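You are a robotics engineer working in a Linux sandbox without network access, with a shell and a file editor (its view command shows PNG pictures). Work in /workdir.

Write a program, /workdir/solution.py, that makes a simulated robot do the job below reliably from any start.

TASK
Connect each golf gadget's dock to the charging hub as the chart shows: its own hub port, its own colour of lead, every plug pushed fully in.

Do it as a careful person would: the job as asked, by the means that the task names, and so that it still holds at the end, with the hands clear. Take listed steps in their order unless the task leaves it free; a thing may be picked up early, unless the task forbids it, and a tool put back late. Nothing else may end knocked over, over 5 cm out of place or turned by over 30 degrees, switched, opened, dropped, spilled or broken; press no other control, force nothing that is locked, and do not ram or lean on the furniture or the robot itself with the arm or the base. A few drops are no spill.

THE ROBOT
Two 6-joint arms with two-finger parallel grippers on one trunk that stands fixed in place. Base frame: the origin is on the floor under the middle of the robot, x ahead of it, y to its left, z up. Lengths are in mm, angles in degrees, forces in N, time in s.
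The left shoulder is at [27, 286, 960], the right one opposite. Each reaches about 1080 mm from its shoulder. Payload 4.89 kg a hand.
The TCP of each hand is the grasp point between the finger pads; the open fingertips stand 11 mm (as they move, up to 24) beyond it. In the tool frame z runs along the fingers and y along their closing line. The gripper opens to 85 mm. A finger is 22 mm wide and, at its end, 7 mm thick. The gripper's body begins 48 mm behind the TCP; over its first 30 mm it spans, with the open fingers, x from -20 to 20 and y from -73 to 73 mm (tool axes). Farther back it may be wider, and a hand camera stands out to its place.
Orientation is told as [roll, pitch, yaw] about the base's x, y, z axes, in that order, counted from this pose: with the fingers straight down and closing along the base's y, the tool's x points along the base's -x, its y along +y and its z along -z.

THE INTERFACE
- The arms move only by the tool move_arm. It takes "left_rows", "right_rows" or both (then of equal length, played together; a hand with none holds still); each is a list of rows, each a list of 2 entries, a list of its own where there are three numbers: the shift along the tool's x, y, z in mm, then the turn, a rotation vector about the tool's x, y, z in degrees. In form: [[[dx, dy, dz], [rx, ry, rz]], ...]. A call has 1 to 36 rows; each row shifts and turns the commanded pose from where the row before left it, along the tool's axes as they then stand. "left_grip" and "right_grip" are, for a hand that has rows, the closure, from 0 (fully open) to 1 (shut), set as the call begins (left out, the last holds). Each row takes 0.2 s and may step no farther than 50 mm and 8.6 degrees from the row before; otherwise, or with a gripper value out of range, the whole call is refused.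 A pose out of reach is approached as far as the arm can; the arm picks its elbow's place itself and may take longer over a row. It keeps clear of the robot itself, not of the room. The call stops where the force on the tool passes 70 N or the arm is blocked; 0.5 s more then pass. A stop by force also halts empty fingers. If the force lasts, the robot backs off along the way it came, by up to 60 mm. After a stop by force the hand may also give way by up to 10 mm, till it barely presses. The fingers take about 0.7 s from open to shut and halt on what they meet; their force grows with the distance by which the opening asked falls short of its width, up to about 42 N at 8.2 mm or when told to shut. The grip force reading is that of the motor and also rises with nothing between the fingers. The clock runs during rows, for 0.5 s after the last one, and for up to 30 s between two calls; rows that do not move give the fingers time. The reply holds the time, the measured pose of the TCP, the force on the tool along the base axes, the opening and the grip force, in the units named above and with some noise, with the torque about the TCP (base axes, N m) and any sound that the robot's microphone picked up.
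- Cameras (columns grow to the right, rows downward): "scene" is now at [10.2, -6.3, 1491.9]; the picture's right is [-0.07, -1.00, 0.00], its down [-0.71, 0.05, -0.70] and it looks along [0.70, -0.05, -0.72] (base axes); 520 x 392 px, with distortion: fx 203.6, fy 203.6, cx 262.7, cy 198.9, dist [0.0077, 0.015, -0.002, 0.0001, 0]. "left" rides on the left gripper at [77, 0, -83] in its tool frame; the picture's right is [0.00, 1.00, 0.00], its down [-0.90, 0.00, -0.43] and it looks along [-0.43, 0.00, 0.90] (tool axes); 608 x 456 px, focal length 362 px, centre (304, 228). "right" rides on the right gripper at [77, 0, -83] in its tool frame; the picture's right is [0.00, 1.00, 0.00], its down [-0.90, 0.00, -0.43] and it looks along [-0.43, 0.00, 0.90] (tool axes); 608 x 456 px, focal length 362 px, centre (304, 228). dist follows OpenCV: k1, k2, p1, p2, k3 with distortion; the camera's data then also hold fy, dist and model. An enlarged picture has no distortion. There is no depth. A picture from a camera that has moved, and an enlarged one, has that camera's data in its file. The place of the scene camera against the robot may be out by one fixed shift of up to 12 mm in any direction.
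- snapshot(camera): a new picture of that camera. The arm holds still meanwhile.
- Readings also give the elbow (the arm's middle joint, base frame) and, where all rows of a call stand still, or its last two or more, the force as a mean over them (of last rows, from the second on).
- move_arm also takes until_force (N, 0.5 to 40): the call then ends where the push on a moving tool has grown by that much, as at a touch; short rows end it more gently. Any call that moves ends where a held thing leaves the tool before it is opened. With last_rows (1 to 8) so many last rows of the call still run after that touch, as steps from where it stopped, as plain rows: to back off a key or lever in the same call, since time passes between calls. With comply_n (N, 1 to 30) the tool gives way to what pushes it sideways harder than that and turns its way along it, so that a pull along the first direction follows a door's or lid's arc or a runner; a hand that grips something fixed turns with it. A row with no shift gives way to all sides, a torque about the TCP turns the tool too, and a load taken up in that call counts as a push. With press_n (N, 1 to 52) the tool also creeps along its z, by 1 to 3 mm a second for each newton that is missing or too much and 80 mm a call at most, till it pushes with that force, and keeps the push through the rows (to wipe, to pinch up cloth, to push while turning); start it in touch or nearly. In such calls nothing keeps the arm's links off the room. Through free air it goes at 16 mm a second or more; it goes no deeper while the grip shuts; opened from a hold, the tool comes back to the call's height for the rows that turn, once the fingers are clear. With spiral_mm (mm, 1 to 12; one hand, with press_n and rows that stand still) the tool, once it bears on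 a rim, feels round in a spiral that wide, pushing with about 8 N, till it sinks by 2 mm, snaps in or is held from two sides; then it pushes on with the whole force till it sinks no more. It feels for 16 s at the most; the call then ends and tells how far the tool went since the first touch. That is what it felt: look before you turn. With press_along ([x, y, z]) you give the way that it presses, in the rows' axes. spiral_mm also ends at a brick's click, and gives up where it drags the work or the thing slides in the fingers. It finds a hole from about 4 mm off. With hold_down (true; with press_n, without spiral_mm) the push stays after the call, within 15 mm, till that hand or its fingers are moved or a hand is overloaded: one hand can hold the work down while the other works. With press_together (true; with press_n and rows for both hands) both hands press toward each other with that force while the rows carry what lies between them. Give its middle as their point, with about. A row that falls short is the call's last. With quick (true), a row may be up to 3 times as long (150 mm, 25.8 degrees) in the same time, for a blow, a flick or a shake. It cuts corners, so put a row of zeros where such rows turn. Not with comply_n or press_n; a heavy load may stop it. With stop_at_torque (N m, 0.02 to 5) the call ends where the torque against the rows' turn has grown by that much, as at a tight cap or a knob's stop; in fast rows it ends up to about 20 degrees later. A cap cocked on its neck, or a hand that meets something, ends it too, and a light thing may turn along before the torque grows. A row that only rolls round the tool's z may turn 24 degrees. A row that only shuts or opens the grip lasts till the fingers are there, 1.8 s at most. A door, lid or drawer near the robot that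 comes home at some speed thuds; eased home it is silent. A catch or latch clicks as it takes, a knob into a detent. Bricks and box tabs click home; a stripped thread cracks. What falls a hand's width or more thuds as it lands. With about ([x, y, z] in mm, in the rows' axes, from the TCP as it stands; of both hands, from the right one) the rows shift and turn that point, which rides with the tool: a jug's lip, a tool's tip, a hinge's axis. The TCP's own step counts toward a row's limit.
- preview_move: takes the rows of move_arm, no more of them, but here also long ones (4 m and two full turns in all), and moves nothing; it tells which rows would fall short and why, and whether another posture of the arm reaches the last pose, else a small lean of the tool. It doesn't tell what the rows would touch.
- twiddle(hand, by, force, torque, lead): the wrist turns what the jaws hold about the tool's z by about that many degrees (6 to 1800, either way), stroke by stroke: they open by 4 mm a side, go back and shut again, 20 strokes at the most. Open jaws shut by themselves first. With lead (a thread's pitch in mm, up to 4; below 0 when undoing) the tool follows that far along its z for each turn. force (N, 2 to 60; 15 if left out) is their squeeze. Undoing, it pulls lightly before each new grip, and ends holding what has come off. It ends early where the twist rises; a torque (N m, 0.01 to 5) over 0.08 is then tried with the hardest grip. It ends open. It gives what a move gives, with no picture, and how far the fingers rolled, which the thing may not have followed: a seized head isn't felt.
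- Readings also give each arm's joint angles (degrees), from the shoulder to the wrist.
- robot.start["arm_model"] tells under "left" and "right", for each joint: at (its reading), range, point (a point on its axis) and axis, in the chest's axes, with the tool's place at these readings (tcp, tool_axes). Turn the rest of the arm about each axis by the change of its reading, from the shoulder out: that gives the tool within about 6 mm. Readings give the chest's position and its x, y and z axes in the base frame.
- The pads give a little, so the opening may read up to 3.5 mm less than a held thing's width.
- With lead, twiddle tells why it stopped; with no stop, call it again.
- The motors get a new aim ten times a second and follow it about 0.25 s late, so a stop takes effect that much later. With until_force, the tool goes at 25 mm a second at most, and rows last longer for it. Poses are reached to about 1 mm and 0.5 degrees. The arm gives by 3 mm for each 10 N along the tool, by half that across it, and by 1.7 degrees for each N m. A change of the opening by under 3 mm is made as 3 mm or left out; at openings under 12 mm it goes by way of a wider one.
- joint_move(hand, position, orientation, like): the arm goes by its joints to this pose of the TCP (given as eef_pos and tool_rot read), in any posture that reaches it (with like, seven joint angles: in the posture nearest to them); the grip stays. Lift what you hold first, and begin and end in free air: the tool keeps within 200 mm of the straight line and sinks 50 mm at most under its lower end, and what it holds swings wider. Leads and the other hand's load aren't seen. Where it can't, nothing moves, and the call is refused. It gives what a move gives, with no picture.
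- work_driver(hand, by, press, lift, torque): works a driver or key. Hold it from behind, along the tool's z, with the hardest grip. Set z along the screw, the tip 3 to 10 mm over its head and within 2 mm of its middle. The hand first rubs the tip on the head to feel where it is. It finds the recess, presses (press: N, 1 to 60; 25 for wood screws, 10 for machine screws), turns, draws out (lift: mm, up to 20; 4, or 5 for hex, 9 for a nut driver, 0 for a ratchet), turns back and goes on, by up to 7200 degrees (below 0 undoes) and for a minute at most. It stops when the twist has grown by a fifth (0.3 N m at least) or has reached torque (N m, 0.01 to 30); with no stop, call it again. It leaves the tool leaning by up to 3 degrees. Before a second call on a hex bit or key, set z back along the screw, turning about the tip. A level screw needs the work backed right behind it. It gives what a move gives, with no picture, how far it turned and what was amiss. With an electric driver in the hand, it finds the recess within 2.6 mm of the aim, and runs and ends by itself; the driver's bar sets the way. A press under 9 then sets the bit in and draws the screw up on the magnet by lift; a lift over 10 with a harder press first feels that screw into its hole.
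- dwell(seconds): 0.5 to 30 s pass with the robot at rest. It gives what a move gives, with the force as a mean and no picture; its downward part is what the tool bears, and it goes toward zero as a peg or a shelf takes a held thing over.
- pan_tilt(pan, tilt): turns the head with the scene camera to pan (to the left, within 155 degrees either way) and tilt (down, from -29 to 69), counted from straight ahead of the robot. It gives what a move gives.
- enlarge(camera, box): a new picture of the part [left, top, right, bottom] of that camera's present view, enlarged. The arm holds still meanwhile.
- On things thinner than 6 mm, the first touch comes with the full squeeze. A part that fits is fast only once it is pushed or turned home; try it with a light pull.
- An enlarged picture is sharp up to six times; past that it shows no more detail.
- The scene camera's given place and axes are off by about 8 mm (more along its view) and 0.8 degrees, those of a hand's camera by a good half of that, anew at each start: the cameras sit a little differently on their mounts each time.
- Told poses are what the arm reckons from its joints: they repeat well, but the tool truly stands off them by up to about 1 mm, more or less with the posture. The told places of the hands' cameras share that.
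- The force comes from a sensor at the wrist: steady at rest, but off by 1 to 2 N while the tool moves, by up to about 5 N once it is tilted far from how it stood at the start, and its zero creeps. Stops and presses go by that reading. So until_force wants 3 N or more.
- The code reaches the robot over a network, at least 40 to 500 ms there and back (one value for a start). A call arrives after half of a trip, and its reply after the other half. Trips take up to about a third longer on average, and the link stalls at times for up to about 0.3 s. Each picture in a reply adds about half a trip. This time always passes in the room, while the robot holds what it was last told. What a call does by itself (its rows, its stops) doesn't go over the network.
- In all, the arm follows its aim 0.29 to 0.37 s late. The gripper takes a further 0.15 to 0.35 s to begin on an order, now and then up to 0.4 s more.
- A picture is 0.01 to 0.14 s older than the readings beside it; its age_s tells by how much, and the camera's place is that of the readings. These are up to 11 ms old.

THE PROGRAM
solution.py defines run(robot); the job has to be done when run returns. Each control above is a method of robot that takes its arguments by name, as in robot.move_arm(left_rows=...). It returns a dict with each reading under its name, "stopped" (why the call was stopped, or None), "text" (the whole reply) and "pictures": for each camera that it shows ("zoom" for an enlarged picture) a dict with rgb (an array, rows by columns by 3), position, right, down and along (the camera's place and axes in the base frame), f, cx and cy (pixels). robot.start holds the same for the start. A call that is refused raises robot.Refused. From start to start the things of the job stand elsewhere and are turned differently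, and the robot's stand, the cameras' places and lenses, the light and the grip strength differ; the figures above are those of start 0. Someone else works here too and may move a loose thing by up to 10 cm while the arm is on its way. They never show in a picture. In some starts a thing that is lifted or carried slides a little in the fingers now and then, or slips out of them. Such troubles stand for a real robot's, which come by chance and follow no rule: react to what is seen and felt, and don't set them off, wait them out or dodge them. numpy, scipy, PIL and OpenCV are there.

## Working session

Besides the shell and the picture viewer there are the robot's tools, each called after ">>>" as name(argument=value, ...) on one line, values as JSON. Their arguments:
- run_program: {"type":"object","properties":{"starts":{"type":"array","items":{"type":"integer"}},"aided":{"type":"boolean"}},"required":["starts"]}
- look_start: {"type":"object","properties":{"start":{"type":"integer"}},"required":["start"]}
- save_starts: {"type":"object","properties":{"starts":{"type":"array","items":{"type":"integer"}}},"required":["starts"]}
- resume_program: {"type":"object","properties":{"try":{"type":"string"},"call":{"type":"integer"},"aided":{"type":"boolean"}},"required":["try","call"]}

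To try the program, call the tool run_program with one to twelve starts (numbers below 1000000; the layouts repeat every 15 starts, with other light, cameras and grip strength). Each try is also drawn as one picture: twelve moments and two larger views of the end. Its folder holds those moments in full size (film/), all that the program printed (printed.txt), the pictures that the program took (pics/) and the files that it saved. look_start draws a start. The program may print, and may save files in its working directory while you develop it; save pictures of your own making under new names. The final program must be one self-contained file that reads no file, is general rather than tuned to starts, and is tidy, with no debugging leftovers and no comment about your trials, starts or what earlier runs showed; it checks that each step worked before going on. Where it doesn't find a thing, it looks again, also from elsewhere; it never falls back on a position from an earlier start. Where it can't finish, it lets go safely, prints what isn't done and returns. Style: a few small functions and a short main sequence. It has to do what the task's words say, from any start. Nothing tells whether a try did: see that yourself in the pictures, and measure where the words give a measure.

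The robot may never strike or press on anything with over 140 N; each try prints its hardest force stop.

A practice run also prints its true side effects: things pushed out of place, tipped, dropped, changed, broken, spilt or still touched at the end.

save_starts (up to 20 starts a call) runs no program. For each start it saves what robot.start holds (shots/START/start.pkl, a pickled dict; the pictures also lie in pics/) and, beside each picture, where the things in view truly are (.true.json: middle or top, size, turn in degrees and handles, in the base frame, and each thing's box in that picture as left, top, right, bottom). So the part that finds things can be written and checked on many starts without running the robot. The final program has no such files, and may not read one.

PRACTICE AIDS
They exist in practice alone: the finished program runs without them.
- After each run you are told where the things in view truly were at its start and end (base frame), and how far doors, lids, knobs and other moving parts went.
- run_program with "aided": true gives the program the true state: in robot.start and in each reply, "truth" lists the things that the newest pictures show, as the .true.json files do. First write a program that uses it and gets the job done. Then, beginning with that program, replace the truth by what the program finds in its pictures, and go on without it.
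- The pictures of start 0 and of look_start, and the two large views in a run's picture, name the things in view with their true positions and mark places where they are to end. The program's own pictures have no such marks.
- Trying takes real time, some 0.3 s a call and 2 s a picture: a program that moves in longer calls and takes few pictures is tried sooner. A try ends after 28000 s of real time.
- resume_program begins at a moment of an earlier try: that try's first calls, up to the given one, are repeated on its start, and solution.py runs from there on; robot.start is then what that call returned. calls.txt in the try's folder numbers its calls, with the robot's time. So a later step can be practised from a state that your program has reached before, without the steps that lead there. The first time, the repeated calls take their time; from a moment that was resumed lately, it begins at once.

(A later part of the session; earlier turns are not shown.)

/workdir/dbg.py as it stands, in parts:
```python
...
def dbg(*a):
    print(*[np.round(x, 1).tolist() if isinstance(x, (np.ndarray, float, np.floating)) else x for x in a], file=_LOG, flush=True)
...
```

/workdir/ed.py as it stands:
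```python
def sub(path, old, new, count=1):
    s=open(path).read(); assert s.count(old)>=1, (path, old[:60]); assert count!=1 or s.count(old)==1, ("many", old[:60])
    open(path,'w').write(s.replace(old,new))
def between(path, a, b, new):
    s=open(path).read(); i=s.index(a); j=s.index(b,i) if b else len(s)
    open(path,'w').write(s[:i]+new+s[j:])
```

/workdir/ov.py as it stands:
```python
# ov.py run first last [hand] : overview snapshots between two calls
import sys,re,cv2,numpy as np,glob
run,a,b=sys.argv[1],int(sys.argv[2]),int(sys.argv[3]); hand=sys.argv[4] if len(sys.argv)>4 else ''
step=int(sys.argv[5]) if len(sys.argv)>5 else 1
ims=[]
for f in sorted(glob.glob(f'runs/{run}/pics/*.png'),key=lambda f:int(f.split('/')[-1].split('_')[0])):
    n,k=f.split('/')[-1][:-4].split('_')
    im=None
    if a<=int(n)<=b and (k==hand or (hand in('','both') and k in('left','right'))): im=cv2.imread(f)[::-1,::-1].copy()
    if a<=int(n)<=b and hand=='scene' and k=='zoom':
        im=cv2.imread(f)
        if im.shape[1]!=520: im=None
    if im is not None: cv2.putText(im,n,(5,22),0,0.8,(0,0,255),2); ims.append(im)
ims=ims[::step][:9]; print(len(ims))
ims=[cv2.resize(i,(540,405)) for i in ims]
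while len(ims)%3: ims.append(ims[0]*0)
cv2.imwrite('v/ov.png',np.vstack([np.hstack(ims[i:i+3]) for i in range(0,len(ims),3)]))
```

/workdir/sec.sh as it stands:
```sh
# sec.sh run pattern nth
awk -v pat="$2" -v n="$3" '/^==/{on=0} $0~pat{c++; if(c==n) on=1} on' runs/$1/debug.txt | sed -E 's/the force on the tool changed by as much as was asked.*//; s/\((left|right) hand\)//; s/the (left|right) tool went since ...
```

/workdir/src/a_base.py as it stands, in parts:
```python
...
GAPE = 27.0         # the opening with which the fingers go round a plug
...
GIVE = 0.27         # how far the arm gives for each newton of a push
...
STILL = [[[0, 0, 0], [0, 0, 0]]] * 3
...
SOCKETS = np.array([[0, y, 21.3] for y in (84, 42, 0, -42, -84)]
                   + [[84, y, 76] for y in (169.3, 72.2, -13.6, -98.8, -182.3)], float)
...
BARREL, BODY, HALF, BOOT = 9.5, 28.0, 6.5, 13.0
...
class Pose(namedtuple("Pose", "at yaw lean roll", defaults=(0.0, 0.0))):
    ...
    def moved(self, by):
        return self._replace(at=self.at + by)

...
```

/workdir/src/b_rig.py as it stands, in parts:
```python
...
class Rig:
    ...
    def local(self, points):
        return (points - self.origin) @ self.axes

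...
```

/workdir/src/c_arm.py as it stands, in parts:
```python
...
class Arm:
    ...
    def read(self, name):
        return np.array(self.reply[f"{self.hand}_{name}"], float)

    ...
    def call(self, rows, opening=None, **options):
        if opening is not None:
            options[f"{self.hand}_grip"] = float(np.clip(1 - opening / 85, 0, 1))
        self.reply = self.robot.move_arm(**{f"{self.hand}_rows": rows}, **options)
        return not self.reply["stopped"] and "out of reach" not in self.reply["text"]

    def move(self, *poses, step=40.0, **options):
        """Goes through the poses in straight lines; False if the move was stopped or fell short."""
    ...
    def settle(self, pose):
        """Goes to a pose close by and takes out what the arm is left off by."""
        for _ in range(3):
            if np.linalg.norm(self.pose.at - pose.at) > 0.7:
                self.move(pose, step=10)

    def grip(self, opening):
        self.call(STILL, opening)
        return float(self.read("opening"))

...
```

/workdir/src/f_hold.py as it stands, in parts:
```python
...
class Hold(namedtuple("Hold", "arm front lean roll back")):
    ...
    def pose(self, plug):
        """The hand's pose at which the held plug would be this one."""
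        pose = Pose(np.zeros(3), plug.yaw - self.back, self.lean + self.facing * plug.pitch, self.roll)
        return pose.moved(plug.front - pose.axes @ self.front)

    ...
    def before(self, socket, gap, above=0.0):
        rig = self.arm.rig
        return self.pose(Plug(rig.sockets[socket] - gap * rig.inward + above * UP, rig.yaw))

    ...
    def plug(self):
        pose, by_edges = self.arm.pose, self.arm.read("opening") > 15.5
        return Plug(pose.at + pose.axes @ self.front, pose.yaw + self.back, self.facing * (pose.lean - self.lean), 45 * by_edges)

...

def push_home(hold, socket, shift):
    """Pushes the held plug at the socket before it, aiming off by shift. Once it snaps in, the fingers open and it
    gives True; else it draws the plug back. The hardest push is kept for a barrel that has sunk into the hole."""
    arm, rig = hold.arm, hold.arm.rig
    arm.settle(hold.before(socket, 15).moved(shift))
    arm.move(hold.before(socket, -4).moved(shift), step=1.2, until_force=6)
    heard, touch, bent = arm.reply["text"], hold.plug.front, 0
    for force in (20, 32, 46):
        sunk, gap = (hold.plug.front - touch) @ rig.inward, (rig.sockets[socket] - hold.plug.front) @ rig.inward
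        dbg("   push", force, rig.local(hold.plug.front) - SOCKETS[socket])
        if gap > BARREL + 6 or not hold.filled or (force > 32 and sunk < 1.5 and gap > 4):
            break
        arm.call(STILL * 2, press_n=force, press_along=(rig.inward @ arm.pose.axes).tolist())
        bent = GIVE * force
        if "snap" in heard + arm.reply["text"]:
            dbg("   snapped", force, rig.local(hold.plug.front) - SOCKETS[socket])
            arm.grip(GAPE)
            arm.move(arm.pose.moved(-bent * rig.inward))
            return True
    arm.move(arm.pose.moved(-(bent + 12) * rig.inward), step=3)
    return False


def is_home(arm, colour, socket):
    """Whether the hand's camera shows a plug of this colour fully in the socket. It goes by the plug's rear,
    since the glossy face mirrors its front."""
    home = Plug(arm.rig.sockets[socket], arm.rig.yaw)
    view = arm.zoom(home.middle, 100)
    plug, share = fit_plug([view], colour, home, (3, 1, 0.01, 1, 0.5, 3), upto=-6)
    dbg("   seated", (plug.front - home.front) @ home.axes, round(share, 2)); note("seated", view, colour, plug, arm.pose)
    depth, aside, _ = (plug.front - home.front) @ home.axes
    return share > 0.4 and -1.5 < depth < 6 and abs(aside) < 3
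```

>>> run_program(starts=[62,64,70,73,84,61,71,81,80,72,74,99], aided=false)

```text
start 62: the program ran to its end; ended at 771 s after 317 calls; force stops 0; side effects: none; picture: runs/023_start62/film.png
truly, at the start (base frame, mm): red lead middle [867.0, 326.0, 743.0]; red plug middle [748.0, 353.0, 746.0], turned -92.0 degrees; red plug middle [746.0, 306.0, 746.0], turned -92.0 degrees; green lead middle [769.0, -371.0, 743.0]; green plug middle [678.0, -288.0, 746.0], turned -121.0 degrees; green plug middle [654.0, -328.0, 746.0], turned -121.0 degrees; blue lead middle [783.0, 403.0, 743.0]; blue plug middle [663.0, 386.0, 746.0], turned -74.0 degrees; blue plug middle [676.0, 341.0, 746.0], turned -74.0 degrees; purple lead middle [828.0, -257.0, 743.0]; purple plug middle [740.0, -172.0, 746.0], turned -123.0 degrees; purple plug middle [715.0, -212.0, 746.0], turned -123.0 degrees; yellow lead middle [809.0, -516.0, 743.0]; yellow plug middle [717.0, -436.0, 746.0], turned -120.0 degrees; yellow plug middle [693.0, -476.0, 746.0], turned -120.0 degrees
truly, at the end (base frame, mm): red lead middle [688.0, 151.0, 764.0]; red plug middle [810.0, 213.0, 816.0], turned 91.0 degrees; green lead middle [660.0, 127.0, 775.0]; green plug middle [724.0, 128.0, 760.0], turned 90.0 degrees; blue lead middle [670.0, 34.0, 764.0]; blue plug middle [725.0, -40.0, 761.0], turned 90.0 degrees; purple lead middle [660.0, -11.0, 771.0]; purple plug middle [810.0, -56.0, 816.0], turned 90.0 degrees; purple plug middle [725.0, 86.0, 761.0], turned 90.0 degrees; yellow lead middle [663.0, -97.0, 763.0]; yellow plug middle [810.0, -139.0, 816.0], turned 90.0 degrees; yellow plug middle [724.0, 2.0, 761.0], turned 90.0 degrees
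All leads are connected.

start 64: the program ran to its end; ended at 820 s after 326 calls; force stops 0; side effects: none; picture: runs/023_start64/film.png
truly, at the start (base frame, mm): red lead middle [814.0, 312.0, 743.0]; red plug middle [691.0, 304.0, 746.0], turned -75.0 degrees; red plug middle [703.0, 258.0, 746.0], turned -75.0 degrees; green lead middle [780.0, -337.0, 743.0]; green plug middle [660.0, -312.0, 746.0], turned -91.0 degrees; green plug middle [660.0, -359.0, 746.0], turned -91.0 degrees; blue lead middle [916.0, 454.0, 743.0]; blue plug middle [815.0, 384.0, 746.0], turned -67.0 degrees; purple lead middle [964.0, -199.0, 743.0]; purple plug middle [839.0, -206.0, 746.0], turned -66.0 degrees; purple plug middle [858.0, -249.0, 746.0], turned -66.0 degrees; yellow lead middle [890.0, -401.0, 743.0]; yellow plug middle [774.0, -440.0, 746.0], turned -60.0 degrees; yellow plug middle [798.0, -481.0, 746.0], turned -60.0 degrees
truly, at the end (base frame, mm): red lead middle [663.0, 154.0, 765.0]; red plug middle [810.0, 213.0, 816.0], turned 90.0 degrees; green lead middle [666.0, 84.0, 771.0]; green plug middle [725.0, 128.0, 761.0], turned 90.0 degrees; blue lead middle [676.0, 42.0, 763.0]; blue plug middle [725.0, -40.0, 761.0], turned 90.0 degrees; purple lead middle [659.0, -4.0, 769.0]; purple plug middle [810.0, -56.0, 816.0], turned 90.0 degrees; purple plug middle [724.0, 86.0, 761.0], turned 90.0 degrees; yellow lead middle [662.0, -97.0, 765.0]; yellow plug middle [810.0, -139.0, 816.0], turned 90.0 degrees; yellow plug middle [725.0, 2.0, 761.0], turned 90.0 degrees
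All leads are connected.

start 70: the program ran to its end; ended at 942 s after 360 calls; force stops 0; side effects: none; picture: runs/023_start70/film.png
truly, at the start (base frame, mm): red lead middle [780.0, 357.0, 743.0]; red plug middle [658.0, 382.0, 746.0], turned -87.0 degrees; red plug middle [661.0, 336.0, 746.0], turned -87.0 degrees; green lead middle [1000.0, -355.0, 743.0]; green plug middle [879.0, -333.0, 746.0], turned -89.0 degrees; green plug middle [880.0, -380.0, 746.0], turned -89.0 degrees; blue lead middle [924.0, 424.0, 743.0]; blue plug middle [805.0, 450.0, 746.0], turned -92.0 degrees; blue plug middle [803.0, 403.0, 746.0], turned -92.0 degrees; purple lead middle [825.0, -221.0, 743.0]; purple plug middle [779.0, -115.0, 746.0], turned -92.0 degrees; purple plug middle [778.0, -161.0, 746.0], turned -92.0 degrees; yellow lead middle [824.0, -392.0, 743.0]; yellow plug middle [752.0, -290.0, 746.0], turned -126.0 degrees; yellow plug middle [725.0, -328.0, 746.0], turned -126.0 degrees
truly, at the end (base frame, mm): red lead middle [675.0, 161.0, 765.0]; red plug middle [810.0, 213.0, 816.0], turned -90.0 degrees; green lead middle [666.0, 151.0, 777.0]; green plug middle [725.0, 128.0, 761.0], turned 90.0 degrees; green plug middle [810.0, 116.0, 816.0], turned 121.0 degrees; blue lead middle [664.0, 25.0, 762.0]; blue plug middle [725.0, -40.0, 761.0], turned 90.0 degrees; blue plug middle [810.0, 30.0, 816.0], turned 90.0 degrees; purple lead middle [677.0, -16.0, 766.0]; purple plug middle [725.0, 86.0, 761.0], turned 90.0 degrees; purple plug middle [809.0, -56.0, 816.0], turned -90.0 degrees; yellow lead middle [659.0, -89.0, 766.0]; yellow plug middle [809.0, -139.0, 816.0], turned 90.0 degrees; yellow plug middle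 [724.0, 2.0, 761.0], turned 91.0 degrees
All leads are connected.

start 73: the program ran to its end; ended at 974 s after 355 calls; force stops 0; side effects: none; picture: runs/023_start73/film.png
truly, at the start (base frame, mm): red lead middle [1004.0, 215.0, 743.0]; red plug middle [885.0, 242.0, 746.0], turned -92.0 degrees; red plug middle [883.0, 195.0, 746.0], turned -92.0 degrees; green lead middle [775.0, -386.0, 743.0]; green plug middle [660.0, -344.0, 746.0], turned -99.0 degrees; green plug middle [653.0, -390.0, 746.0], turned -99.0 degrees; blue lead middle [809.0, 256.0, 743.0]; blue plug middle [698.0, 264.0, 746.0], turned -102.0 degrees; blue plug middle [688.0, 218.0, 746.0], turned -102.0 degrees; purple lead middle [963.0, -301.0, 743.0]; purple plug middle [839.0, -302.0, 746.0], turned -75.0 degrees; purple plug middle [851.0, -347.0, 746.0], turned -75.0 degrees; yellow lead middle [906.0, -606.0, 743.0]; yellow plug middle [794.0, -558.0, 746.0], turned -102.0 degrees; yellow plug middle [784.0, -604.0, 746.0], turned -102.0 degrees
truly, at the end (base frame, mm): red lead middle [674.0, 61.0, 764.0]; red plug middle [810.0, 113.0, 816.0], turned -100.0 degrees; green lead middle [668.0, -20.0, 771.0]; green plug middle [725.0, 28.0, 761.0], turned 90.0 degrees; blue lead middle [658.0, -88.0, 765.0]; blue plug middle [725.0, -140.0, 761.0], turned 90.0 degrees; purple lead middle [663.0, -110.0, 768.0]; purple plug middle [725.0, -14.0, 761.0], turned -90.0 degrees; purple plug middle [809.0, -156.0, 817.0], turned -92.0 degrees; yellow lead middle [685.0, -195.0, 767.0]; yellow plug middle [725.0, -98.0, 761.0], turned 90.0 degrees; yellow plug middle [810.0, -239.0, 816.0], turned 90.0 degrees
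All leads are connected.

start 84: the program ran to its end; ended at 891 s after 336 calls; force stops 0; side effects: none; picture: runs/023_start84/film.png
truly, at the start (base frame, mm): red lead middle [782.0, 280.0, 743.0]; red plug middle [668.0, 246.0, 746.0], turned -70.0 degrees; red plug middle [685.0, 202.0, 746.0], turned -70.0 degrees; green lead middle [761.0, -206.0, 743.0]; green plug middle [649.0, -245.0, 746.0], turned -58.0 degrees; green plug middle [675.0, -285.0, 746.0], turned -58.0 degrees; blue lead middle [879.0, 408.0, 743.0]; blue plug middle [770.0, 464.0, 746.0], turned -106.0 degrees; blue plug middle [756.0, 419.0, 746.0], turned -106.0 degrees; purple lead middle [775.0, -205.0, 745.0]; purple plug middle [660.0, -152.0, 746.0], turned -84.0 degrees; purple plug middle [665.0, -199.0, 747.0], turned -84.0 degrees; yellow lead middle [881.0, -362.0, 743.0]; yellow plug middle [769.0, -411.0, 746.0], turned -55.0 degrees; yellow plug middle [796.0, -450.0, 746.0], turned -55.0 degrees
truly, at the end (base frame, mm): red lead middle [671.0, 162.0, 765.0]; red plug middle [810.0, 213.0, 816.0], turned -90.0 degrees; green lead middle [659.0, 93.0, 790.0]; green plug middle [725.0, 128.0, 761.0], turned -76.0 degrees; blue lead middle [669.0, 35.0, 765.0]; blue plug middle [725.0, -40.0, 761.0], turned 90.0 degrees; purple lead middle [659.0, 6.0, 769.0]; purple plug middle [810.0, -56.0, 816.0], turned 90.0 degrees; purple plug middle [725.0, 86.0, 761.0], turned 90.0 degrees; yellow lead middle [662.0, -96.0, 765.0]; yellow plug middle [810.0, -139.0, 816.0], turned 90.0 degrees; yellow plug middle [725.0, 2.0, 761.0], turned 90.0 degrees
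All leads are connected.

start 61: the program ran to its end; ended at 832 s after 369 calls; force stops 0; side effects: none; picture: runs/023_start61/film.png
truly, at the start (base frame, mm): red lead middle [850.0, 181.0, 743.0]; red plug middle [743.0, 169.0, 746.0], turned -95.0 degrees; red plug middle [739.0, 122.0, 746.0], turned -95.0 degrees; green lead middle [804.0, -345.0, 743.0]; green plug middle [691.0, -392.0, 746.0], turned -56.0 degrees; green plug middle [717.0, -431.0, 746.0], turned -56.0 degrees; blue lead middle [831.0, 315.0, 743.0]; blue plug middle [714.0, 279.0, 746.0], turned -62.0 degrees; blue plug middle [736.0, 238.0, 746.0], turned -62.0 degrees; purple lead middle [817.0, -320.0, 745.0]; purple plug middle [702.0, -273.0, 746.0], turned -96.0 degrees; purple plug middle [697.0, -320.0, 746.0], turned -96.0 degrees; yellow lead middle [884.0, -521.0, 743.0]; yellow plug middle [762.0, -504.0, 746.0], turned -87.0 degrees; yellow plug middle [765.0, -551.0, 746.0], turned -87.0 degrees
truly, at the end (base frame, mm): red lead middle [727.0, 62.0, 765.0]; red plug middle [860.0, 113.0, 816.0], turned -100.0 degrees; green lead middle [709.0, 26.0, 775.0]; green plug middle [775.0, 28.0, 761.0], turned 90.0 degrees; blue lead middle [721.0, -63.0, 766.0]; blue plug middle [774.0, -140.0, 761.0], turned 90.0 degrees; purple lead middle [719.0, -120.0, 765.0]; purple plug middle [774.0, -14.0, 761.0], turned 90.0 degrees; purple plug middle [860.0, -156.0, 816.0], turned -90.0 degrees; yellow lead middle [713.0, -197.0, 763.0]; yellow plug middle [860.0, -239.0, 816.0], turned 90.0 degrees; yellow plug middle [775.0, -98.0, 761.0], turned 90.0 degrees
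All leads are connected.

start 71: the program ran to its end; ended at 1187 s after 402 calls; force stops 0; side effects: none; picture: runs/023_start71/film.png
truly, at the start (base frame, mm): red lead middle [1000.0, 270.0, 743.0]; red plug middle [891.0, 327.0, 746.0], turned -107.0 degrees; red plug middle [878.0, 282.0, 746.0], turned -106.0 degrees; green lead middle [767.0, -305.0, 745.0]; green plug middle [653.0, -260.0, 746.0], turned -69.0 degrees; green plug middle [670.0, -304.0, 746.0], turned -69.0 degrees; blue lead middle [994.0, 392.0, 743.0]; blue plug middle [877.0, 428.0, 746.0], turned -96.0 degrees; blue plug middle [872.0, 381.0, 746.0], turned -96.0 degrees; purple lead middle [958.0, -250.0, 743.0]; purple plug middle [834.0, -208.0, 746.0], turned -103.0 degrees; purple plug middle [845.0, -256.0, 746.0], turned -99.0 degrees; yellow lead middle [946.0, -326.0, 743.0]; yellow plug middle [828.0, -295.0, 746.0], turned -93.0 degrees; yellow plug middle [823.0, -343.0, 746.0], turned -93.0 degrees
truly, at the end (base frame, mm): red lead middle [663.0, 154.0, 765.0]; red plug middle [810.0, 213.0, 816.0], turned 90.0 degrees; green lead middle [692.0, 65.0, 783.0]; green plug middle [725.0, 128.0, 761.0], turned -90.0 degrees; blue lead middle [664.0, 23.0, 762.0]; blue plug middle [725.0, -40.0, 761.0], turned -83.0 degrees; blue plug middle [810.0, 30.0, 816.0], turned 90.0 degrees; purple lead middle [668.0, -20.0, 769.0]; purple plug middle [810.0, -56.0, 816.0], turned 90.0 degrees; purple plug middle [725.0, 86.0, 761.0], turned -90.0 degrees; yellow lead middle [670.0, -105.0, 764.0]; yellow plug middle [725.0, 2.0, 761.0], turned 90.0 degrees; yellow plug middle [810.0, -139.0, 816.0], turned -90.0 degrees
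All leads are connected.

start 81: the program ran to its end; ended at 1352 s after 478 calls; force stops 0; side effects: none; picture: runs/023_start81/film.png
truly, at the start (base frame, mm): red lead middle [853.0, 322.0, 743.0]; red plug middle [730.0, 322.0, 746.0], turned -79.0 degrees; red plug middle [739.0, 276.0, 746.0], turned -79.0 degrees; green lead middle [803.0, -228.0, 743.0]; green plug middle [680.0, -243.0, 746.0], turned -64.0 degrees; green plug middle [700.0, -285.0, 746.0], turned -64.0 degrees; blue lead middle [958.0, 456.0, 743.0]; blue plug middle [836.0, 467.0, 746.0], turned -85.0 degrees; blue plug middle [841.0, 420.0, 746.0], turned -85.0 degrees; purple lead middle [834.0, -207.0, 745.0]; purple plug middle [748.0, -115.0, 746.0], turned -106.0 degrees; purple plug middle [735.0, -160.0, 746.0], turned -106.0 degrees; yellow lead middle [796.0, -391.0, 743.0]; yellow plug middle [678.0, -423.0, 746.0], turned -64.0 degrees; yellow plug middle [699.0, -465.0, 746.0], turned -64.0 degrees
truly, at the end (base frame, mm): red lead middle [670.0, 159.0, 764.0]; red plug middle [810.0, 213.0, 816.0], turned -90.0 degrees; green lead middle [677.0, 70.0, 767.0]; green plug middle [725.0, 128.0, 761.0], turned 155.0 degrees; blue lead middle [666.0, 31.0, 761.0]; blue plug middle [725.0, -40.0, 761.0], turned 90.0 degrees; purple lead middle [666.0, 4.0, 770.0]; purple plug middle [810.0, -56.0, 817.0], turned 90.0 degrees; purple plug middle [725.0, 86.0, 761.0], turned 85.0 degrees; yellow lead middle [669.0, -103.0, 764.0]; yellow plug middle [724.0, 2.0, 761.0], turned 90.0 degrees; yellow plug middle [810.0, -139.0, 816.0], turned -90.0 degrees
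All leads are connected.

start 80: the program ran to its end; ended at 1280 s after 441 calls; force stops 0; side effects: none; picture: runs/023_start80/film.png
truly, at the start (base frame, mm): red lead middle [773.0, 408.0, 743.0]; red plug middle [655.0, 377.0, 746.0], turned -63.0 degrees; red plug middle [674.0, 334.0, 746.0], turned -64.0 degrees; green lead middle [776.0, -226.0, 746.0]; green plug middle [654.0, -198.0, 746.0], turned -84.0 degrees; green plug middle [659.0, -245.0, 746.0], turned -84.0 degrees; blue lead middle [834.0, 430.0, 744.0]; blue plug middle [733.0, 489.0, 746.0], turned -106.0 degrees; blue plug middle [706.0, 444.0, 747.0], turned -105.0 degrees; purple lead middle [852.0, -220.0, 743.0]; purple plug middle [782.0, -120.0, 746.0], turned -100.0 degrees; purple plug middle [774.0, -166.0, 746.0], turned -100.0 degrees; yellow lead middle [766.0, -268.0, 743.0]; yellow plug middle [656.0, -323.0, 746.0], turned -53.0 degrees; yellow plug middle [685.0, -360.0, 746.0], turned -53.0 degrees
truly, at the end (base frame, mm): red lead middle [663.0, 153.0, 765.0]; red plug middle [810.0, 213.0, 816.0], turned 90.0 degrees; green lead middle [662.0, 99.0, 766.0]; green plug middle [725.0, 128.0, 761.0], turned 90.0 degrees; blue lead middle [683.0, 38.0, 770.0]; blue plug middle [725.0, -40.0, 761.0], turned 90.0 degrees; purple lead middle [715.0, -40.0, 798.0]; purple plug middle [810.0, -56.0, 816.0], turned -90.0 degrees; purple plug middle [725.0, 86.0, 761.0], turned -90.0 degrees; yellow lead middle [662.0, -97.0, 765.0]; yellow plug middle [810.0, -139.0, 816.0], turned 90.0 degrees; yellow plug middle [725.0, 2.0, 761.0], turned 91.0 degrees
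All leads are connected.

start 72: the program ran to its end; ended at 1045 s after 400 calls; force stops 0; side effects: none; picture: runs/023_start72/film.png
truly, at the start (base frame, mm): red lead middle [850.0, 308.0, 743.0]; red plug middle [750.0, 262.0, 746.0], turned -74.0 degrees; red plug middle [764.0, 217.0, 746.0], turned -74.0 degrees; green lead middle [778.0, -277.0, 743.0]; green plug middle [665.0, -228.0, 746.0], turned -103.0 degrees; green plug middle [655.0, -274.0, 746.0], turned -103.0 degrees; blue lead middle [805.0, 408.0, 743.0]; blue plug middle [684.0, 426.0, 746.0], turned -88.0 degrees; blue plug middle [686.0, 379.0, 746.0], turned -88.0 degrees; purple lead middle [757.0, -166.0, 743.0]; purple plug middle [641.0, -128.0, 746.0], turned -67.0 degrees; purple plug middle [659.0, -171.0, 746.0], turned -67.0 degrees; yellow lead middle [828.0, -315.0, 743.0]; yellow plug middle [706.0, -312.0, 747.0], turned -78.0 degrees; yellow plug middle [713.0, -358.0, 746.0], turned -81.0 degrees
truly, at the end (base frame, mm): red lead middle [664.0, 138.0, 767.0]; red plug middle [808.0, 213.0, 816.0], turned 90.0 degrees; green lead middle [672.0, 89.0, 774.0]; green plug middle [725.0, 128.0, 761.0], turned 90.0 degrees; blue lead middle [663.0, 26.0, 763.0]; blue plug middle [725.0, -40.0, 761.0], turned 90.0 degrees; purple lead middle [672.0, -19.0, 764.0]; purple plug middle [725.0, 86.0, 761.0], turned 90.0 degrees; purple plug middle [810.0, -56.0, 816.0], turned -91.0 degrees; yellow lead middle [663.0, -96.0, 764.0]; yellow plug middle [810.0, -139.0, 816.0], turned 90.0 degrees; yellow plug middle [725.0, 2.0, 761.0], turned 91.0 degrees
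All leads are connected.

start 74: the program ran to its end; ended at 1053 s after 399 calls; force stops 0; side effects: none; picture: runs/023_start74/film.png
truly, at the start (base frame, mm): red lead middle [818.0, 347.0, 743.0]; red plug middle [697.0, 381.0, 746.0], turned -85.0 degrees; red plug middle [702.0, 334.0, 746.0], turned -85.0 degrees; green lead middle [760.0, -359.0, 743.0]; green plug middle [650.0, -311.0, 746.0], turned -108.0 degrees; green plug middle [635.0, -356.0, 746.0], turned -108.0 degrees; blue lead middle [891.0, 430.0, 743.0]; blue plug middle [769.0, 431.0, 746.0], turned -80.0 degrees; blue plug middle [777.0, 385.0, 746.0], turned -80.0 degrees; purple lead middle [816.0, -83.0, 764.0]; purple plug middle [764.0, -138.0, 746.0], turned -82.0 degrees; purple plug middle [770.0, -184.0, 746.0], turned -82.0 degrees; yellow lead middle [858.0, -304.0, 743.0]; yellow plug middle [736.0, -294.0, 746.0], turned -84.0 degrees; yellow plug middle [741.0, -341.0, 746.0], turned -84.0 degrees
truly, at the end (base frame, mm): red lead middle [676.0, 157.0, 768.0]; red plug middle [809.0, 213.0, 816.0], turned -151.0 degrees; green lead middle [679.0, 90.0, 773.0]; green plug middle [725.0, 128.0, 761.0], turned 90.0 degrees; blue lead middle [666.0, 28.0, 761.0]; blue plug middle [725.0, -40.0, 761.0], turned 90.0 degrees; purple lead middle [677.0, -19.0, 762.0]; purple plug middle [808.0, -56.0, 816.0], turned 89.0 degrees; purple plug middle [725.0, 86.0, 761.0], turned -90.0 degrees; yellow lead middle [663.0, -92.0, 761.0]; yellow plug middle [810.0, -139.0, 816.0], turned 90.0 degrees; yellow plug middle [725.0, 2.0, 761.0], turned 90.0 degrees
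All leads are connected.

start 99: the program ran to its end; ended at 843 s after 336 calls; force stops 0; side effects: none; picture: runs/023_start99/film.png
truly, at the start (base frame, mm): red lead middle [782.0, 280.0, 743.0]; red plug middle [668.0, 246.0, 746.0], turned -70.0 degrees; red plug middle [685.0, 202.0, 746.0], turned -70.0 degrees; green lead middle [761.0, -206.0, 743.0]; green plug middle [649.0, -245.0, 746.0], turned -58.0 degrees; green plug middle [675.0, -285.0, 746.0], turned -58.0 degrees; blue lead middle [879.0, 408.0, 743.0]; blue plug middle [770.0, 464.0, 746.0], turned -106.0 degrees; blue plug middle [756.0, 419.0, 746.0], turned -106.0 degrees; purple lead middle [775.0, -205.0, 745.0]; purple plug middle [660.0, -152.0, 746.0], turned -84.0 degrees; purple plug middle [665.0, -199.0, 747.0], turned -84.0 degrees; yellow lead middle [881.0, -362.0, 743.0]; yellow plug middle [769.0, -411.0, 746.0], turned -55.0 degrees; yellow plug middle [796.0, -450.0, 746.0], turned -55.0 degrees
truly, at the end (base frame, mm): red lead middle [671.0, 162.0, 765.0]; red plug middle [810.0, 213.0, 816.0], turned -90.0 degrees; green lead middle [659.0, 94.0, 788.0]; green plug middle [725.0, 128.0, 761.0], turned -82.0 degrees; blue lead middle [667.0, 35.0, 765.0]; blue plug middle [725.0, -40.0, 761.0], turned 90.0 degrees; purple lead middle [658.0, 7.0, 771.0]; purple plug middle [810.0, -56.0, 816.0], turned 90.0 degrees; purple plug middle [725.0, 86.0, 761.0], turned 90.0 degrees; yellow lead middle [664.0, -92.0, 762.0]; yellow plug middle [810.0, -139.0, 816.0], turned 115.0 degrees; yellow plug middle [725.0, 2.0, 761.0], turned 90.0 degrees
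All leads are connected.
```

```bash
cd /workdir; cp -r src bak/src_023; python3 summ.py runs/023_start* | grep -v '^$' | sed -E 's/ T p S20 \|//g; s/ T p p S32 \|//g'; sh sec.sh 023_start72 "== red 5" 1 200 | tail -19; sh sec.sh 023_start74 "== purple 8" 1 200 | tail -21; grep -A22 "== green 6" runs/023_start72/debug.txt | head -0; grep seated runs/023_start72/debug.txt | tail -11;  grep seated runs/023_start74/debug.txt | tail -11
```

```text
023_start61 r2: r5: y3: y9: T touch RAKE touch | y9: T touch RAKE touch | y9: T i+3 p S20 | b4: b7: p1: p8: g0: T h0.7 p S20 | g6: T h0.7 p S20 g-0.4/0.6 g-0.1/0.8 CHK | real 1434.0
023_start62 r2: T h0.7 p S20 | r5: y3: T p S20 g-0.3/0.7 | y9: b4: b7: p1: p8: g0: g6: T p S20 g-0.7/0.6 g-0.8/0.8 CHK | real 1345.4
023_start64 r2: r5: y3: y9: b4: b7: p1: p8: T i+3 i-3 p p S32 | g0: T h0.6 p p S32 | g6: T h0.7 p S20 g+0.9/0.5 CHK | real 1425.0
023_start70 paway: Tb h0.7 R | r2: r5: y3: T p S20 g-0.4/0.7 | y9: b4: b7: p1: p8: g0: Tb R | g0: g6: T h0.7 p S20 g-0.4/0.8 CHK | real 1658.7
023_start71 r2: Tb R | r2: r5: gaway: T R | y3: y9: b4: Tb R | b4: b7: p1: Tb R | p1: p8: g0: g6: T p S20 g+1.2/0.5 CHK | real 2006.1
023_start72 paway: T R | r2: r5: T p S20 g-0.2/0.7 | gaway: T R | y3: T h0.6 touch RAKE i+5 i-3 p S20 | y9: b4: b7: gaway: T R | p1: p8: T h0.7 p S20 | g0: g6: T h0.7 p S20 g-0.2/0.8 g+4.0/0.5 g-0.1/0.8 g-1.4/0.7 CHK | real 1813.3
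023_start73 r2: Tb R | r2: r5: y3: y9: b4: b7: p1: Tb R | p1: p8: g0: g6: T p S20 g-0.1/0.7 g-0.6/0.6 CHK | real 1707.2
023_start74 paway: Tb R | r2: r5: T p S20 g-0.4/0.7 | paway: T R | gaway: T R | y3: y9: b4: b7: gaway: T h0.6 R | p1: p8: g0: g6: T h0.6 p p S32 g+0.5/0.5 g+1.1/0.5 g-0.6/0.7 g-0.5/0.7 CHK | real 1953.3
023_start80 gaway: T h0.6 R | paway: Tb R | baway: T R | baway: T R | baway: T R | r2: r5: paway: T R | y3: y9: b4: b7: p1: T h0.7 p S20 | p8: g0: g6: T h0.7 p S20 g+1.1/0.5 CHK | real 2252.1
023_start81 paway: T R | r2: r5: paway: T R | gaway: T R | gaway: T R | gaway: T h0.7 R | y3: T h0.6 touch RAKE i+5 snag snag | y3: T snag | y3: T touch RAKE p p S32 g-0.6/0.7 | y9: b4: b7: p1: p8: T h0.7 p p S32 | g0: g6: T h0.7 p S20 g+0.6/0.5 CHK | real 2447.9
023_start84 r2: r5: y3: y9: b4: b7: p1: gaway: T R | p8: g0: g6: T p p S32 g+0.5/0.5 CHK | real 1558.5
023_start99 r2: r5: y3: y9: b4: b7: T p S20 g-0.4/0.7 | p1: T h0.6 p S20 | gaway: T R | p8: g0: g6: T p S20 g+1.0/0.5 g-1.1/0.7 CHK | real 1540.3
  #108 t=290 l 1  [782.4, 212.7, 837.8] [0.1, -24.4, -0.2] F [0.9, 0.7, -0.6] w 12.8  
  #109 t=293 l 16 l_force=6 [793.0, 213.1, 837.7] [0.3, -23.7, -0.1] F [0.7, 1.5, -0.6] w 12.8 STOP ["row 11 : 
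   push 20 [-4.6, -0.1, -0.4]
  #110 t=295 l 6 press_n=20 [798.4, 213.1, 837.9] [0.4, -23.4, -0.1] F [-14.4, 2.9, 2.2] w 12.8  ['heard: snap']
   snapped 20 [0.7, -0.1, -0.3]
  #111 t=297 l 3 ft_grip=0.68 [798.3, 213.1, 838.0] [0.4, -23.4, 0.0] F [0.0, 1.4, -0.1] w 26.9  
  #112 t=298 l 1  [797.3, 213.2, 838.0] [-0.2, -24.0, 0.2] F [0.1, 1.5, -0.9] w 26.9  
  #113 t=299 l 3 ft_grip=0.68 [797.2, 213.2, 837.8] [-0.2, -23.9, 0.2] F [0.2, 1.1, -0.5] w 26.9  
  #114 t=302 l 3 l_force=20 [793.4, 212.9, 892.6] [-0.2, -24.0, 0.2] F [1.3, 1.1, 0.2] w 26.9  
  #115 enlarge {'camera': 'left', 'box': [201, 125, 406, 278]}
   seated [-0.2, -0.2, 0.0] 0.7
  #116 t=305 l 11 ft_grip=0.0 [660.2, 412.6, 1060.9] [0.4, 0.1, -0.1] F [0.4, -0.6, 0.0] w 84.8  
  #117 enlarge {'camera': 'scene', 'box': [156, 131, 369, 292]}
  #118 snapshot {'camera': 'left'}
  #119 snapshot {'camera': 'right'}
  #120 enlarge {'camera': 'right', 'box': [208, 148, 455, 333]}
 cross green over yellow 1 under 0
  #121 enlarge {'camera': 'right', 'box': [212, 151, 451, 330]}
 cross yellow over green 0 under 1
  #323 t=880 r 26 l_force=12 [677.6, -54.2, 865.1] [0.1, -23.8, -0.3] F [-0.8, -0.6, 0.7] w 12.8  
  #324 t=884 r 6 l_force=12 [775.7, -54.2, 837.1] [0.1, -24.2, -0.4] F [-1.3, -0.3, 0.8] w 12.8  
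  #325 enlarge {'camera': 'right', 'box': [200, 230, 404, 383]}
   inspect [0.4, 0.8, -0.0] 0.8
  #326 t=886 r 1  [782.2, -56.4, 837.8] [0.1, -24.3, -0.4] F [-1.0, -1.1, 0.3] w 12.8  
  #327 t=886 r 1  [781.4, -55.0, 835.7] [-0.5, -24.3, -0.2] F [-1.2, -0.6, 0.8] w 12.8  
  #328 t=887 r 1  [781.6, -56.4, 836.7] [0.1, -23.8, -0.4] F [-1.1, -1.0, 1.0] w 12.8  
  #329 t=891 r 17 l_force=6 [793.2, -56.1, 836.3] [0.0, -24.0, -0.4] F [0.5, -1.6, 0.6] w 12.8 STOP ["row 13 : 
   push 20 [-3.6, -0.3, -0.3]
  #330 t=892 r 6 press_n=20 [798.0, -56.2, 836.4] [-0.2, -23.3, -0.4] F [-15.4, -2.8, 2.1] w 12.8  ['heard: snap']
   snapped 20 [0.9, -0.5, -0.6]
  #331 t=894 r 3 ht_grip=0.68 [798.0, -56.3, 836.5] [-0.2, -23.3, -0.5] F [-1.0, -0.8, 1.1] w 26.8  
  #332 t=895 r 1  [796.8, -56.2, 836.5] [-0.1, -24.3, -0.5] F [-1.1, -0.4, 0.7] w 26.8  
  #333 t=897 r 3 ht_grip=0.68 [796.9, -56.3, 836.5] [-0.2, -24.3, -0.5] F [-1.0, -0.5, 0.8] w 26.8  
  #334 t=900 r 3 l_force=20 [793.0, -56.3, 891.6] [-0.1, -24.3, -0.5] F [-0.7, -0.6, 0.4] w 26.8  
  #335 enlarge {'camera': 'right', 'box': [200, 127, 410, 285]}
   seated [0.4, 0.1, 0.0] 0.7
  #336 t=903 r 12 ht_grip=0.0 [658.2, -325.9, 1058.8] [0.4, 0.0, -0.4] F [0.2, 0.0, -0.6] w 84.7  
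  #337 enlarge {'camera': 'scene', 'box': [150, 128, 375, 298]}
  #338 snapshot {'camera': 'left'}
  #339 snapshot {'camera': 'right'}
   seated [1.0, 0.0, -0.0] 0.7
   seated [-0.2, -0.4, -0.0] 0.8
   seated [0.7, -0.1, -0.0] 0.8
   seated [4.0, -1.2, -0.0] 0.5
   seated [-0.1, -0.8, -0.0] 0.8
   seated [0.1, -0.6, -0.0] 0.7
   seated [-1.4, -0.0, -0.0] 0.7
   seated [2.3, -0.5, 0.0] 0.6
   seated [0.6, -0.6, 0.0] 0.7
   seated [2.1, -0.9, -0.0] 0.6
   seated [1.1, -0.8, -0.0] 0.7
   seated [0.8, 0.9, -0.0] 0.7
   seated [0.5, 0.1, -0.0] 0.5
   seated [1.1, -0.1, -0.0] 0.5
   seated [1.3, -0.1, -0.0] 0.6
   seated [0.2, -0.8, -0.0] 0.7
   seated [0.2, 0.1, -0.0] 0.7
   seated [-0.6, -0.1, -0.0] 0.7
   seated [1.1, 0.3, -0.0] 0.7
   seated [0.7, -0.0, 0.0] 0.7
   seated [-0.5, -0.3, -0.0] 0.7
   seated [1.2, -0.3, -0.0] 0.7
```

```bash
cd /workdir; cat > t_snap.py <<'E'
import re,glob,sys,numpy as np
for d in sys.argv[1:]:
    L=open(d+'/debug.txt').read().split('\n'); out=[]
    for i,l in enumerate(L):
        if l.startswith('=='): cur=l.split()[1][0]+l.split()[2]
        if l.startswith('   snapped'):
            k=max(j for j in range(i) if 'press_n' in L[j])
            F=eval(re.findall(r'F (\[[^\]]*\])',L[k])[0]); x=eval(l[l.index('['):])[0]
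            out.append(f"{cur} {l.split()[1]}/{-F[0]:.0f}/{x:+.1f}")
    print(d[5:],'  '.join(out))
E
python3 t_snap.py runs/020_start{54,66,46} runs/023_start{70,73,72,74,62,64,84,99}
```

```text
020_start54 r2 20/18/+0.0  r5 20/19/+0.7  y3 32/32/-0.2  y9 32/32/+2.2  b4 32/31/+0.1  b7 32/33/+1.4  p1 20/20/+0.2  p8 20/15/+2.2  g0 20/17/-0.1  g6 20/20/+1.2
020_start66 r2 20/20/+0.6  r5 20/20/+1.6  y3 20/21/+0.6  y9 20/16/+2.2  b4 20/22/+0.2  b7 20/15/+1.2  p1 32/30/+0.6  p8 32/32/+2.1  g0 20/19/+0.1  g6 20/18/+1.3
020_start46 r2 20/23/-0.0  r5 32/30/+1.1  y3 32/32/+0.9  y9 32/32/+0.0  y9 20/16/+2.7  b4 46/40/+2.0  b7 20/19/+1.4  p1 32/32/+0.1  p8 20/16/+1.8  g0 32/27/-0.4  g6 20/16/+2.4
023_start70 r2 32/33/-0.5  r5 32/29/+0.2  y3 20/12/-1.1  y9 20/13/+1.4  b4 20/17/-0.1  b7 32/32/+0.8  p1 20/21/-0.4  p8 20/13/+1.6  g0 20/21/-0.6  g6 20/11/-0.7
023_start73 r2 20/16/+0.2  r5 32/31/+1.0  y3 20/16/+0.1  y9 20/13/+1.3  b4 20/20/+0.8  b7 32/32/+1.5  p1 20/20/-0.2  p8 20/18/+4.8  g0 20/21/-0.5  g6 20/18/+0.3
023_start72 r2 32/32/-0.1  r5 20/14/+0.7  y3 20/15/-0.7  y9 32/31/+1.4  b4 20/18/+0.7  b7 20/18/+1.2  p1 32/33/-0.0  p8 20/14/+3.5  g0 20/14/+0.5  g6 20/13/-0.8
023_start74 r2 32/33/+0.1  r5 20/10/+0.6  y3 20/16/+0.3  y9 32/31/+2.9  b4 20/22/-0.5  b7 32/30/+2.1  p1 20/21/-0.1  p8 20/15/+0.9  g0 20/20/-0.2  g6 32/33/+0.6
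023_start62 r2 20/21/+0.3  r5 20/14/+1.2  y3 20/11/-1.2  y9 32/30/+1.6  b4 20/21/+0.3  b7 20/19/+1.4  p1 32/34/+0.3  p8 20/17/+1.7  g0 32/31/-0.2  g6 20/15/+1.3
023_start64 r2 32/33/+0.8  r5 20/16/+1.4  y3 20/19/+0.3  y9 32/32/+1.6  b4 20/15/+0.1  b7 32/33/+1.3  p1 32/30/-0.4  p8 32/31/+1.5  g0 32/30/-1.2  g6 20/15/+1.0
023_start84 r2 20/20/-0.5  r5 20/14/+0.2  y3 20/21/-0.1  y9 32/30/+2.2  b4 20/21/+0.1  b7 20/15/+0.3  p1 20/21/+0.1  p8 32/33/+1.7  g0 20/21/+0.4  g6 32/30/+1.2
023_start99 r2 32/32/-0.2  r5 20/16/+1.4  y3 20/14/+0.7  y9 20/17/+2.2  b4 20/16/+0.4  b7 20/15/-0.6  p1 20/21/-0.4  p8 32/32/+2.1  g0 20/21/+0.3  g6 20/19/-0.2
```

```bash
cd /workdir; python3 - <<'E'
from ed import *
between('src/f_hold.py','def push_home(','def is_home(','''def push_home(hold, socket, shift):
    """Pushes the held plug at the socket before it, aiming off by shift; the hardest push is kept for a barrel that has
    sunk into the hole. If it snaps in, it is pressed to the bottom and released, and this gives True."""
    arm, rig = hold.arm, hold.arm.rig
    arm.settle(hold.before(socket, 15).moved(shift))
    arm.move(hold.before(socket, -4).moved(shift), step=1.2, until_force=6)
    heard, touch, bent = arm.reply["text"], hold.plug.front, 0
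    for force in (20, 32, 46):
        sunk, gap = (hold.plug.front - touch) @ rig.inward, (rig.sockets[socket] - hold.plug.front) @ rig.inward
        dbg("   push", force, rig.local(hold.plug.front) - SOCKETS[socket])
        if gap > BARREL + 6 or not hold.filled or (force > 32 and sunk < 1.5 and gap > 4):
            break
        bent = arm.press(force, rig.inward)
        if "snap" in heard + arm.reply["text"]:
            bent = arm.press(max(force, 26), rig.inward)
            dbg("   snapped", force, rig.local(hold.plug.front) - SOCKETS[socket])
            arm.grip(GAPE)
            arm.move(arm.pose.moved(-bent * rig.inward))
            return True
    arm.move(arm.pose.moved(-(bent + 12) * rig.inward), step=3)
    return False


''')
sub('src/c_arm.py','''    def grip(self, opening):''','''    def press(self, force, direction):
        """Pushes that way with this force. Gives how far the commanded pose then stays ahead of the hand."""
        self.call(STILL * 2, press_n=force, press_along=(direction @ self.pose.axes).tolist())
        return GIVE * force

    def grip(self, opening):''')
E
sh sec.sh 023_start81 "== yellow 3" 1 190 | grep -v enlarge | head -34; sh sec.sh 023_start81 "== yellow 3" 2 190 | grep -v enlarge | sed -n '9,20p'; grep -n "snapshot {'camera': 'right'}" runs/023_start81/debug.txt | sed -n '12,22p' | tr '\n' ' '; python3 ov.py 023_start81 185 345 right
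```

```text
== yellow 3
 choices [(135, [-58.0, -468.0, 6.0], 210, 5.0, 3), (215, [-58.0, -468.0, 6.0], 210, 5.0, None)]
 take right [688.2, -420.3, 768.6] [-149.7, 10.2, 0.0] 0
  #208 t=632 r 27 ht_grip=0.68 [743.6, -515.6, 858.5] [-0.1, -10.2, -149.8] F [0.7, 0.5, 0.1] w 27.1  
  #210 t=634 r 4  [687.5, -420.0, 848.7] [-0.1, -10.1, -149.8] F [0.2, 0.2, -0.7] w 27.1  
   hover [-63.2, -466.8, 5.2] [202.1, -5.0, -12.4] 0.6
  #212 t=639 r 7 l_force=10 [682.3, -421.6, 792.4] [-0.1, -6.4, -157.8] F [-0.1, 0.3, 0.3] w 27.1  
  #213 t=640 r 1  [682.1, -420.7, 789.0] [-0.1, -6.4, -157.8] F [0.3, 0.9, -1.1] w 27.1  
  #214 t=641 r 1  [680.8, -420.8, 790.1] [0.6, -6.1, -157.8] F [0.9, 0.6, -0.3] w 27.1  
  #215 t=642 r 1  [682.1, -420.9, 789.8] [-0.1, -6.4, -158.3] F [0.2, 1.0, -0.7] w 27.1  
  #216 t=644 r 7 l_force=8 [682.7, -421.7, 782.6] [0.2, -6.2, -158.1] F [-1.2, 1.0, 3.5] w 27.1 STOP ["row 6 : 
  #217 t=646 r 3 press_n=4 ht_grip=0.68 [682.8, -421.9, 782.2] [0.2, -6.2, -158.1] F [-0.8, 0.5, 4.4] w 27.1  
  #218 t=648 r 3 press_n=4 ht_grip=0.58 [682.1, -421.7, 780.7] [-0.1, -6.1, -158.1] F [0.2, 1.3, 3.1] w 36.3  
  #219 t=649 r 3 press_n=4 ht_grip=0.47 [681.3, -422.0, 778.2] [-0.1, -6.1, -158.1] F [-0.1, 1.0, 1.5] w 45.2  
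  #220 t=651 r 3 press_n=4 ht_grip=0.36 [681.4, -421.4, 775.5] [0.1, -6.0, -158.2] F [-1.1, 1.4, 3.1] w 54.5  
  #221 t=652 r 1  [682.5, -421.4, 788.5] [0.0, -6.5, -157.6] F [-0.4, 0.6, -0.7] w 54.5  
  #222 t=654 r 3 ht_grip=0.68 [682.5, -421.4, 788.9] [0.0, -6.5, -157.6] F [0.0, 1.2, -0.4] w 27.1  
  #223 t=656 r 1  [681.7, -420.6, 789.9] [-0.4, -6.3, -158.0] F [0.5, -0.1, 0.3] w 27.1  
  #224 t=658 r 7 l_force=8 [681.4, -421.2, 771.3] [0.4, -6.0, -158.1] F [-0.6, 1.4, 4.8] w 27.1  
  #225 t=660 r 3 ht_grip=1.0 [681.2, -421.3, 769.8] [0.3, -6.1, -158.0] F [-0.6, 0.1, 2.2] w 13.2  
   inspect [5.4, -1.5, -0.0] 0.5
 far [-24.0, -381.6, 6.6] -78.3
  #227 t=673 r 36 l_force=12 [699.0, -408.1, 1043.0] [0.2, -6.7, -130.4] F [0.1, 0.5, -0.6] w 13.5 STOP ["row 18 : 
  #228 t=685 r 16 l_force=12 [680.4, -471.3, 783.5] [0.0, -6.1, -157.7] F [-0.6, 1.7, 1.3] w 13.5 STOP ["row 16 : 
  #229 t=687 r 3 ht_grip=0.68 [680.6, -471.4, 782.6] [0.0, -6.1, -157.7] F [0.2, 0.3, 0.1] w 27.1  
  #230 t=690 r 3 l_force=20 [684.0, -470.2, 838.3] [0.0, -6.1, -157.7] F [0.5, 0.1, 0.6] w 27.1  
  #231 t=696 r 28 ht_grip=0.0 [659.9, -324.8, 1057.4] [-0.3, 0.0, -0.3] F [0.0, 0.3, -0.3] w 85.1  
  #232 snapshot {'camera': 'left'}
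  #233 snapshot {'camera': 'right'}
 cross purple over yellow 1 under 1
  #241 t=714 r 7 l_force=8 [704.2, -481.8, 771.2] [0.2, -9.9, -130.4] F [0.3, 0.7, 5.3] w 27.7  
  #242 t=716 r 3 ht_grip=1.0 [704.3, -481.5, 770.7] [0.2, -10.0, -130.4] F [-0.1, 1.3, 4.5] w 13.5  
   inspect [-0.6, -2.0, -0.0] 0.7
 far [-24.3, -381.7, 6.6] -79.0
  #244 t=723 r 32 l_force=12 [704.2, -482.9, 885.0] [0.2, -9.9, -130.4] F [0.7, 0.6, 0.3] w 13.9 STOP ["row 7 : 
  #245 t=728 r 7 l_force=12 [704.2, -480.7, 773.7] [0.2, -9.9, -130.4] F [-3.4, 1.1, 9.9] w 13.9  
  #246 t=731 r 3 ht_grip=0.68 [704.2, -480.6, 773.4] [0.2, -9.9, -130.4] F [0.4, 0.7, 0.1] w 27.1  
  #247 t=734 r 3 l_force=20 [706.4, -477.6, 825.0] [0.2, -9.9, -130.4] F [0.8, 0.2, -0.8] w 27.7  
  #248 t=740 r 25 ht_grip=0.0 [660.0, -328.1, 1058.6] [0.2, 0.1, -0.1] F [0.9, 0.0, -0.1] w 85.1  
  #249 snapshot {'camera': 'left'}
  #250 snapshot {'camera': 'right'}
213:  #162 snapshot {'camera': 'right'} 244:  #183 snapshot {'camera': 'right'} 275:  #204 snapshot {'camera': 'right'} 313:  #233 snapshot {'camera': 'right'} 337:  #250 snapshot {'camera': 'right'} 382:  #284 snapshot {'camera': 'right'} 419:  #311 snapshot {'camera': 'right'} 458:  #339 snapshot {'camera': 'right'} 491:  #363 snapshot {'camera': 'right'} 532:  #392 snapshot {'camera': 'right'} 569:  #419 snapshot {'camera': 'right'} 6
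```

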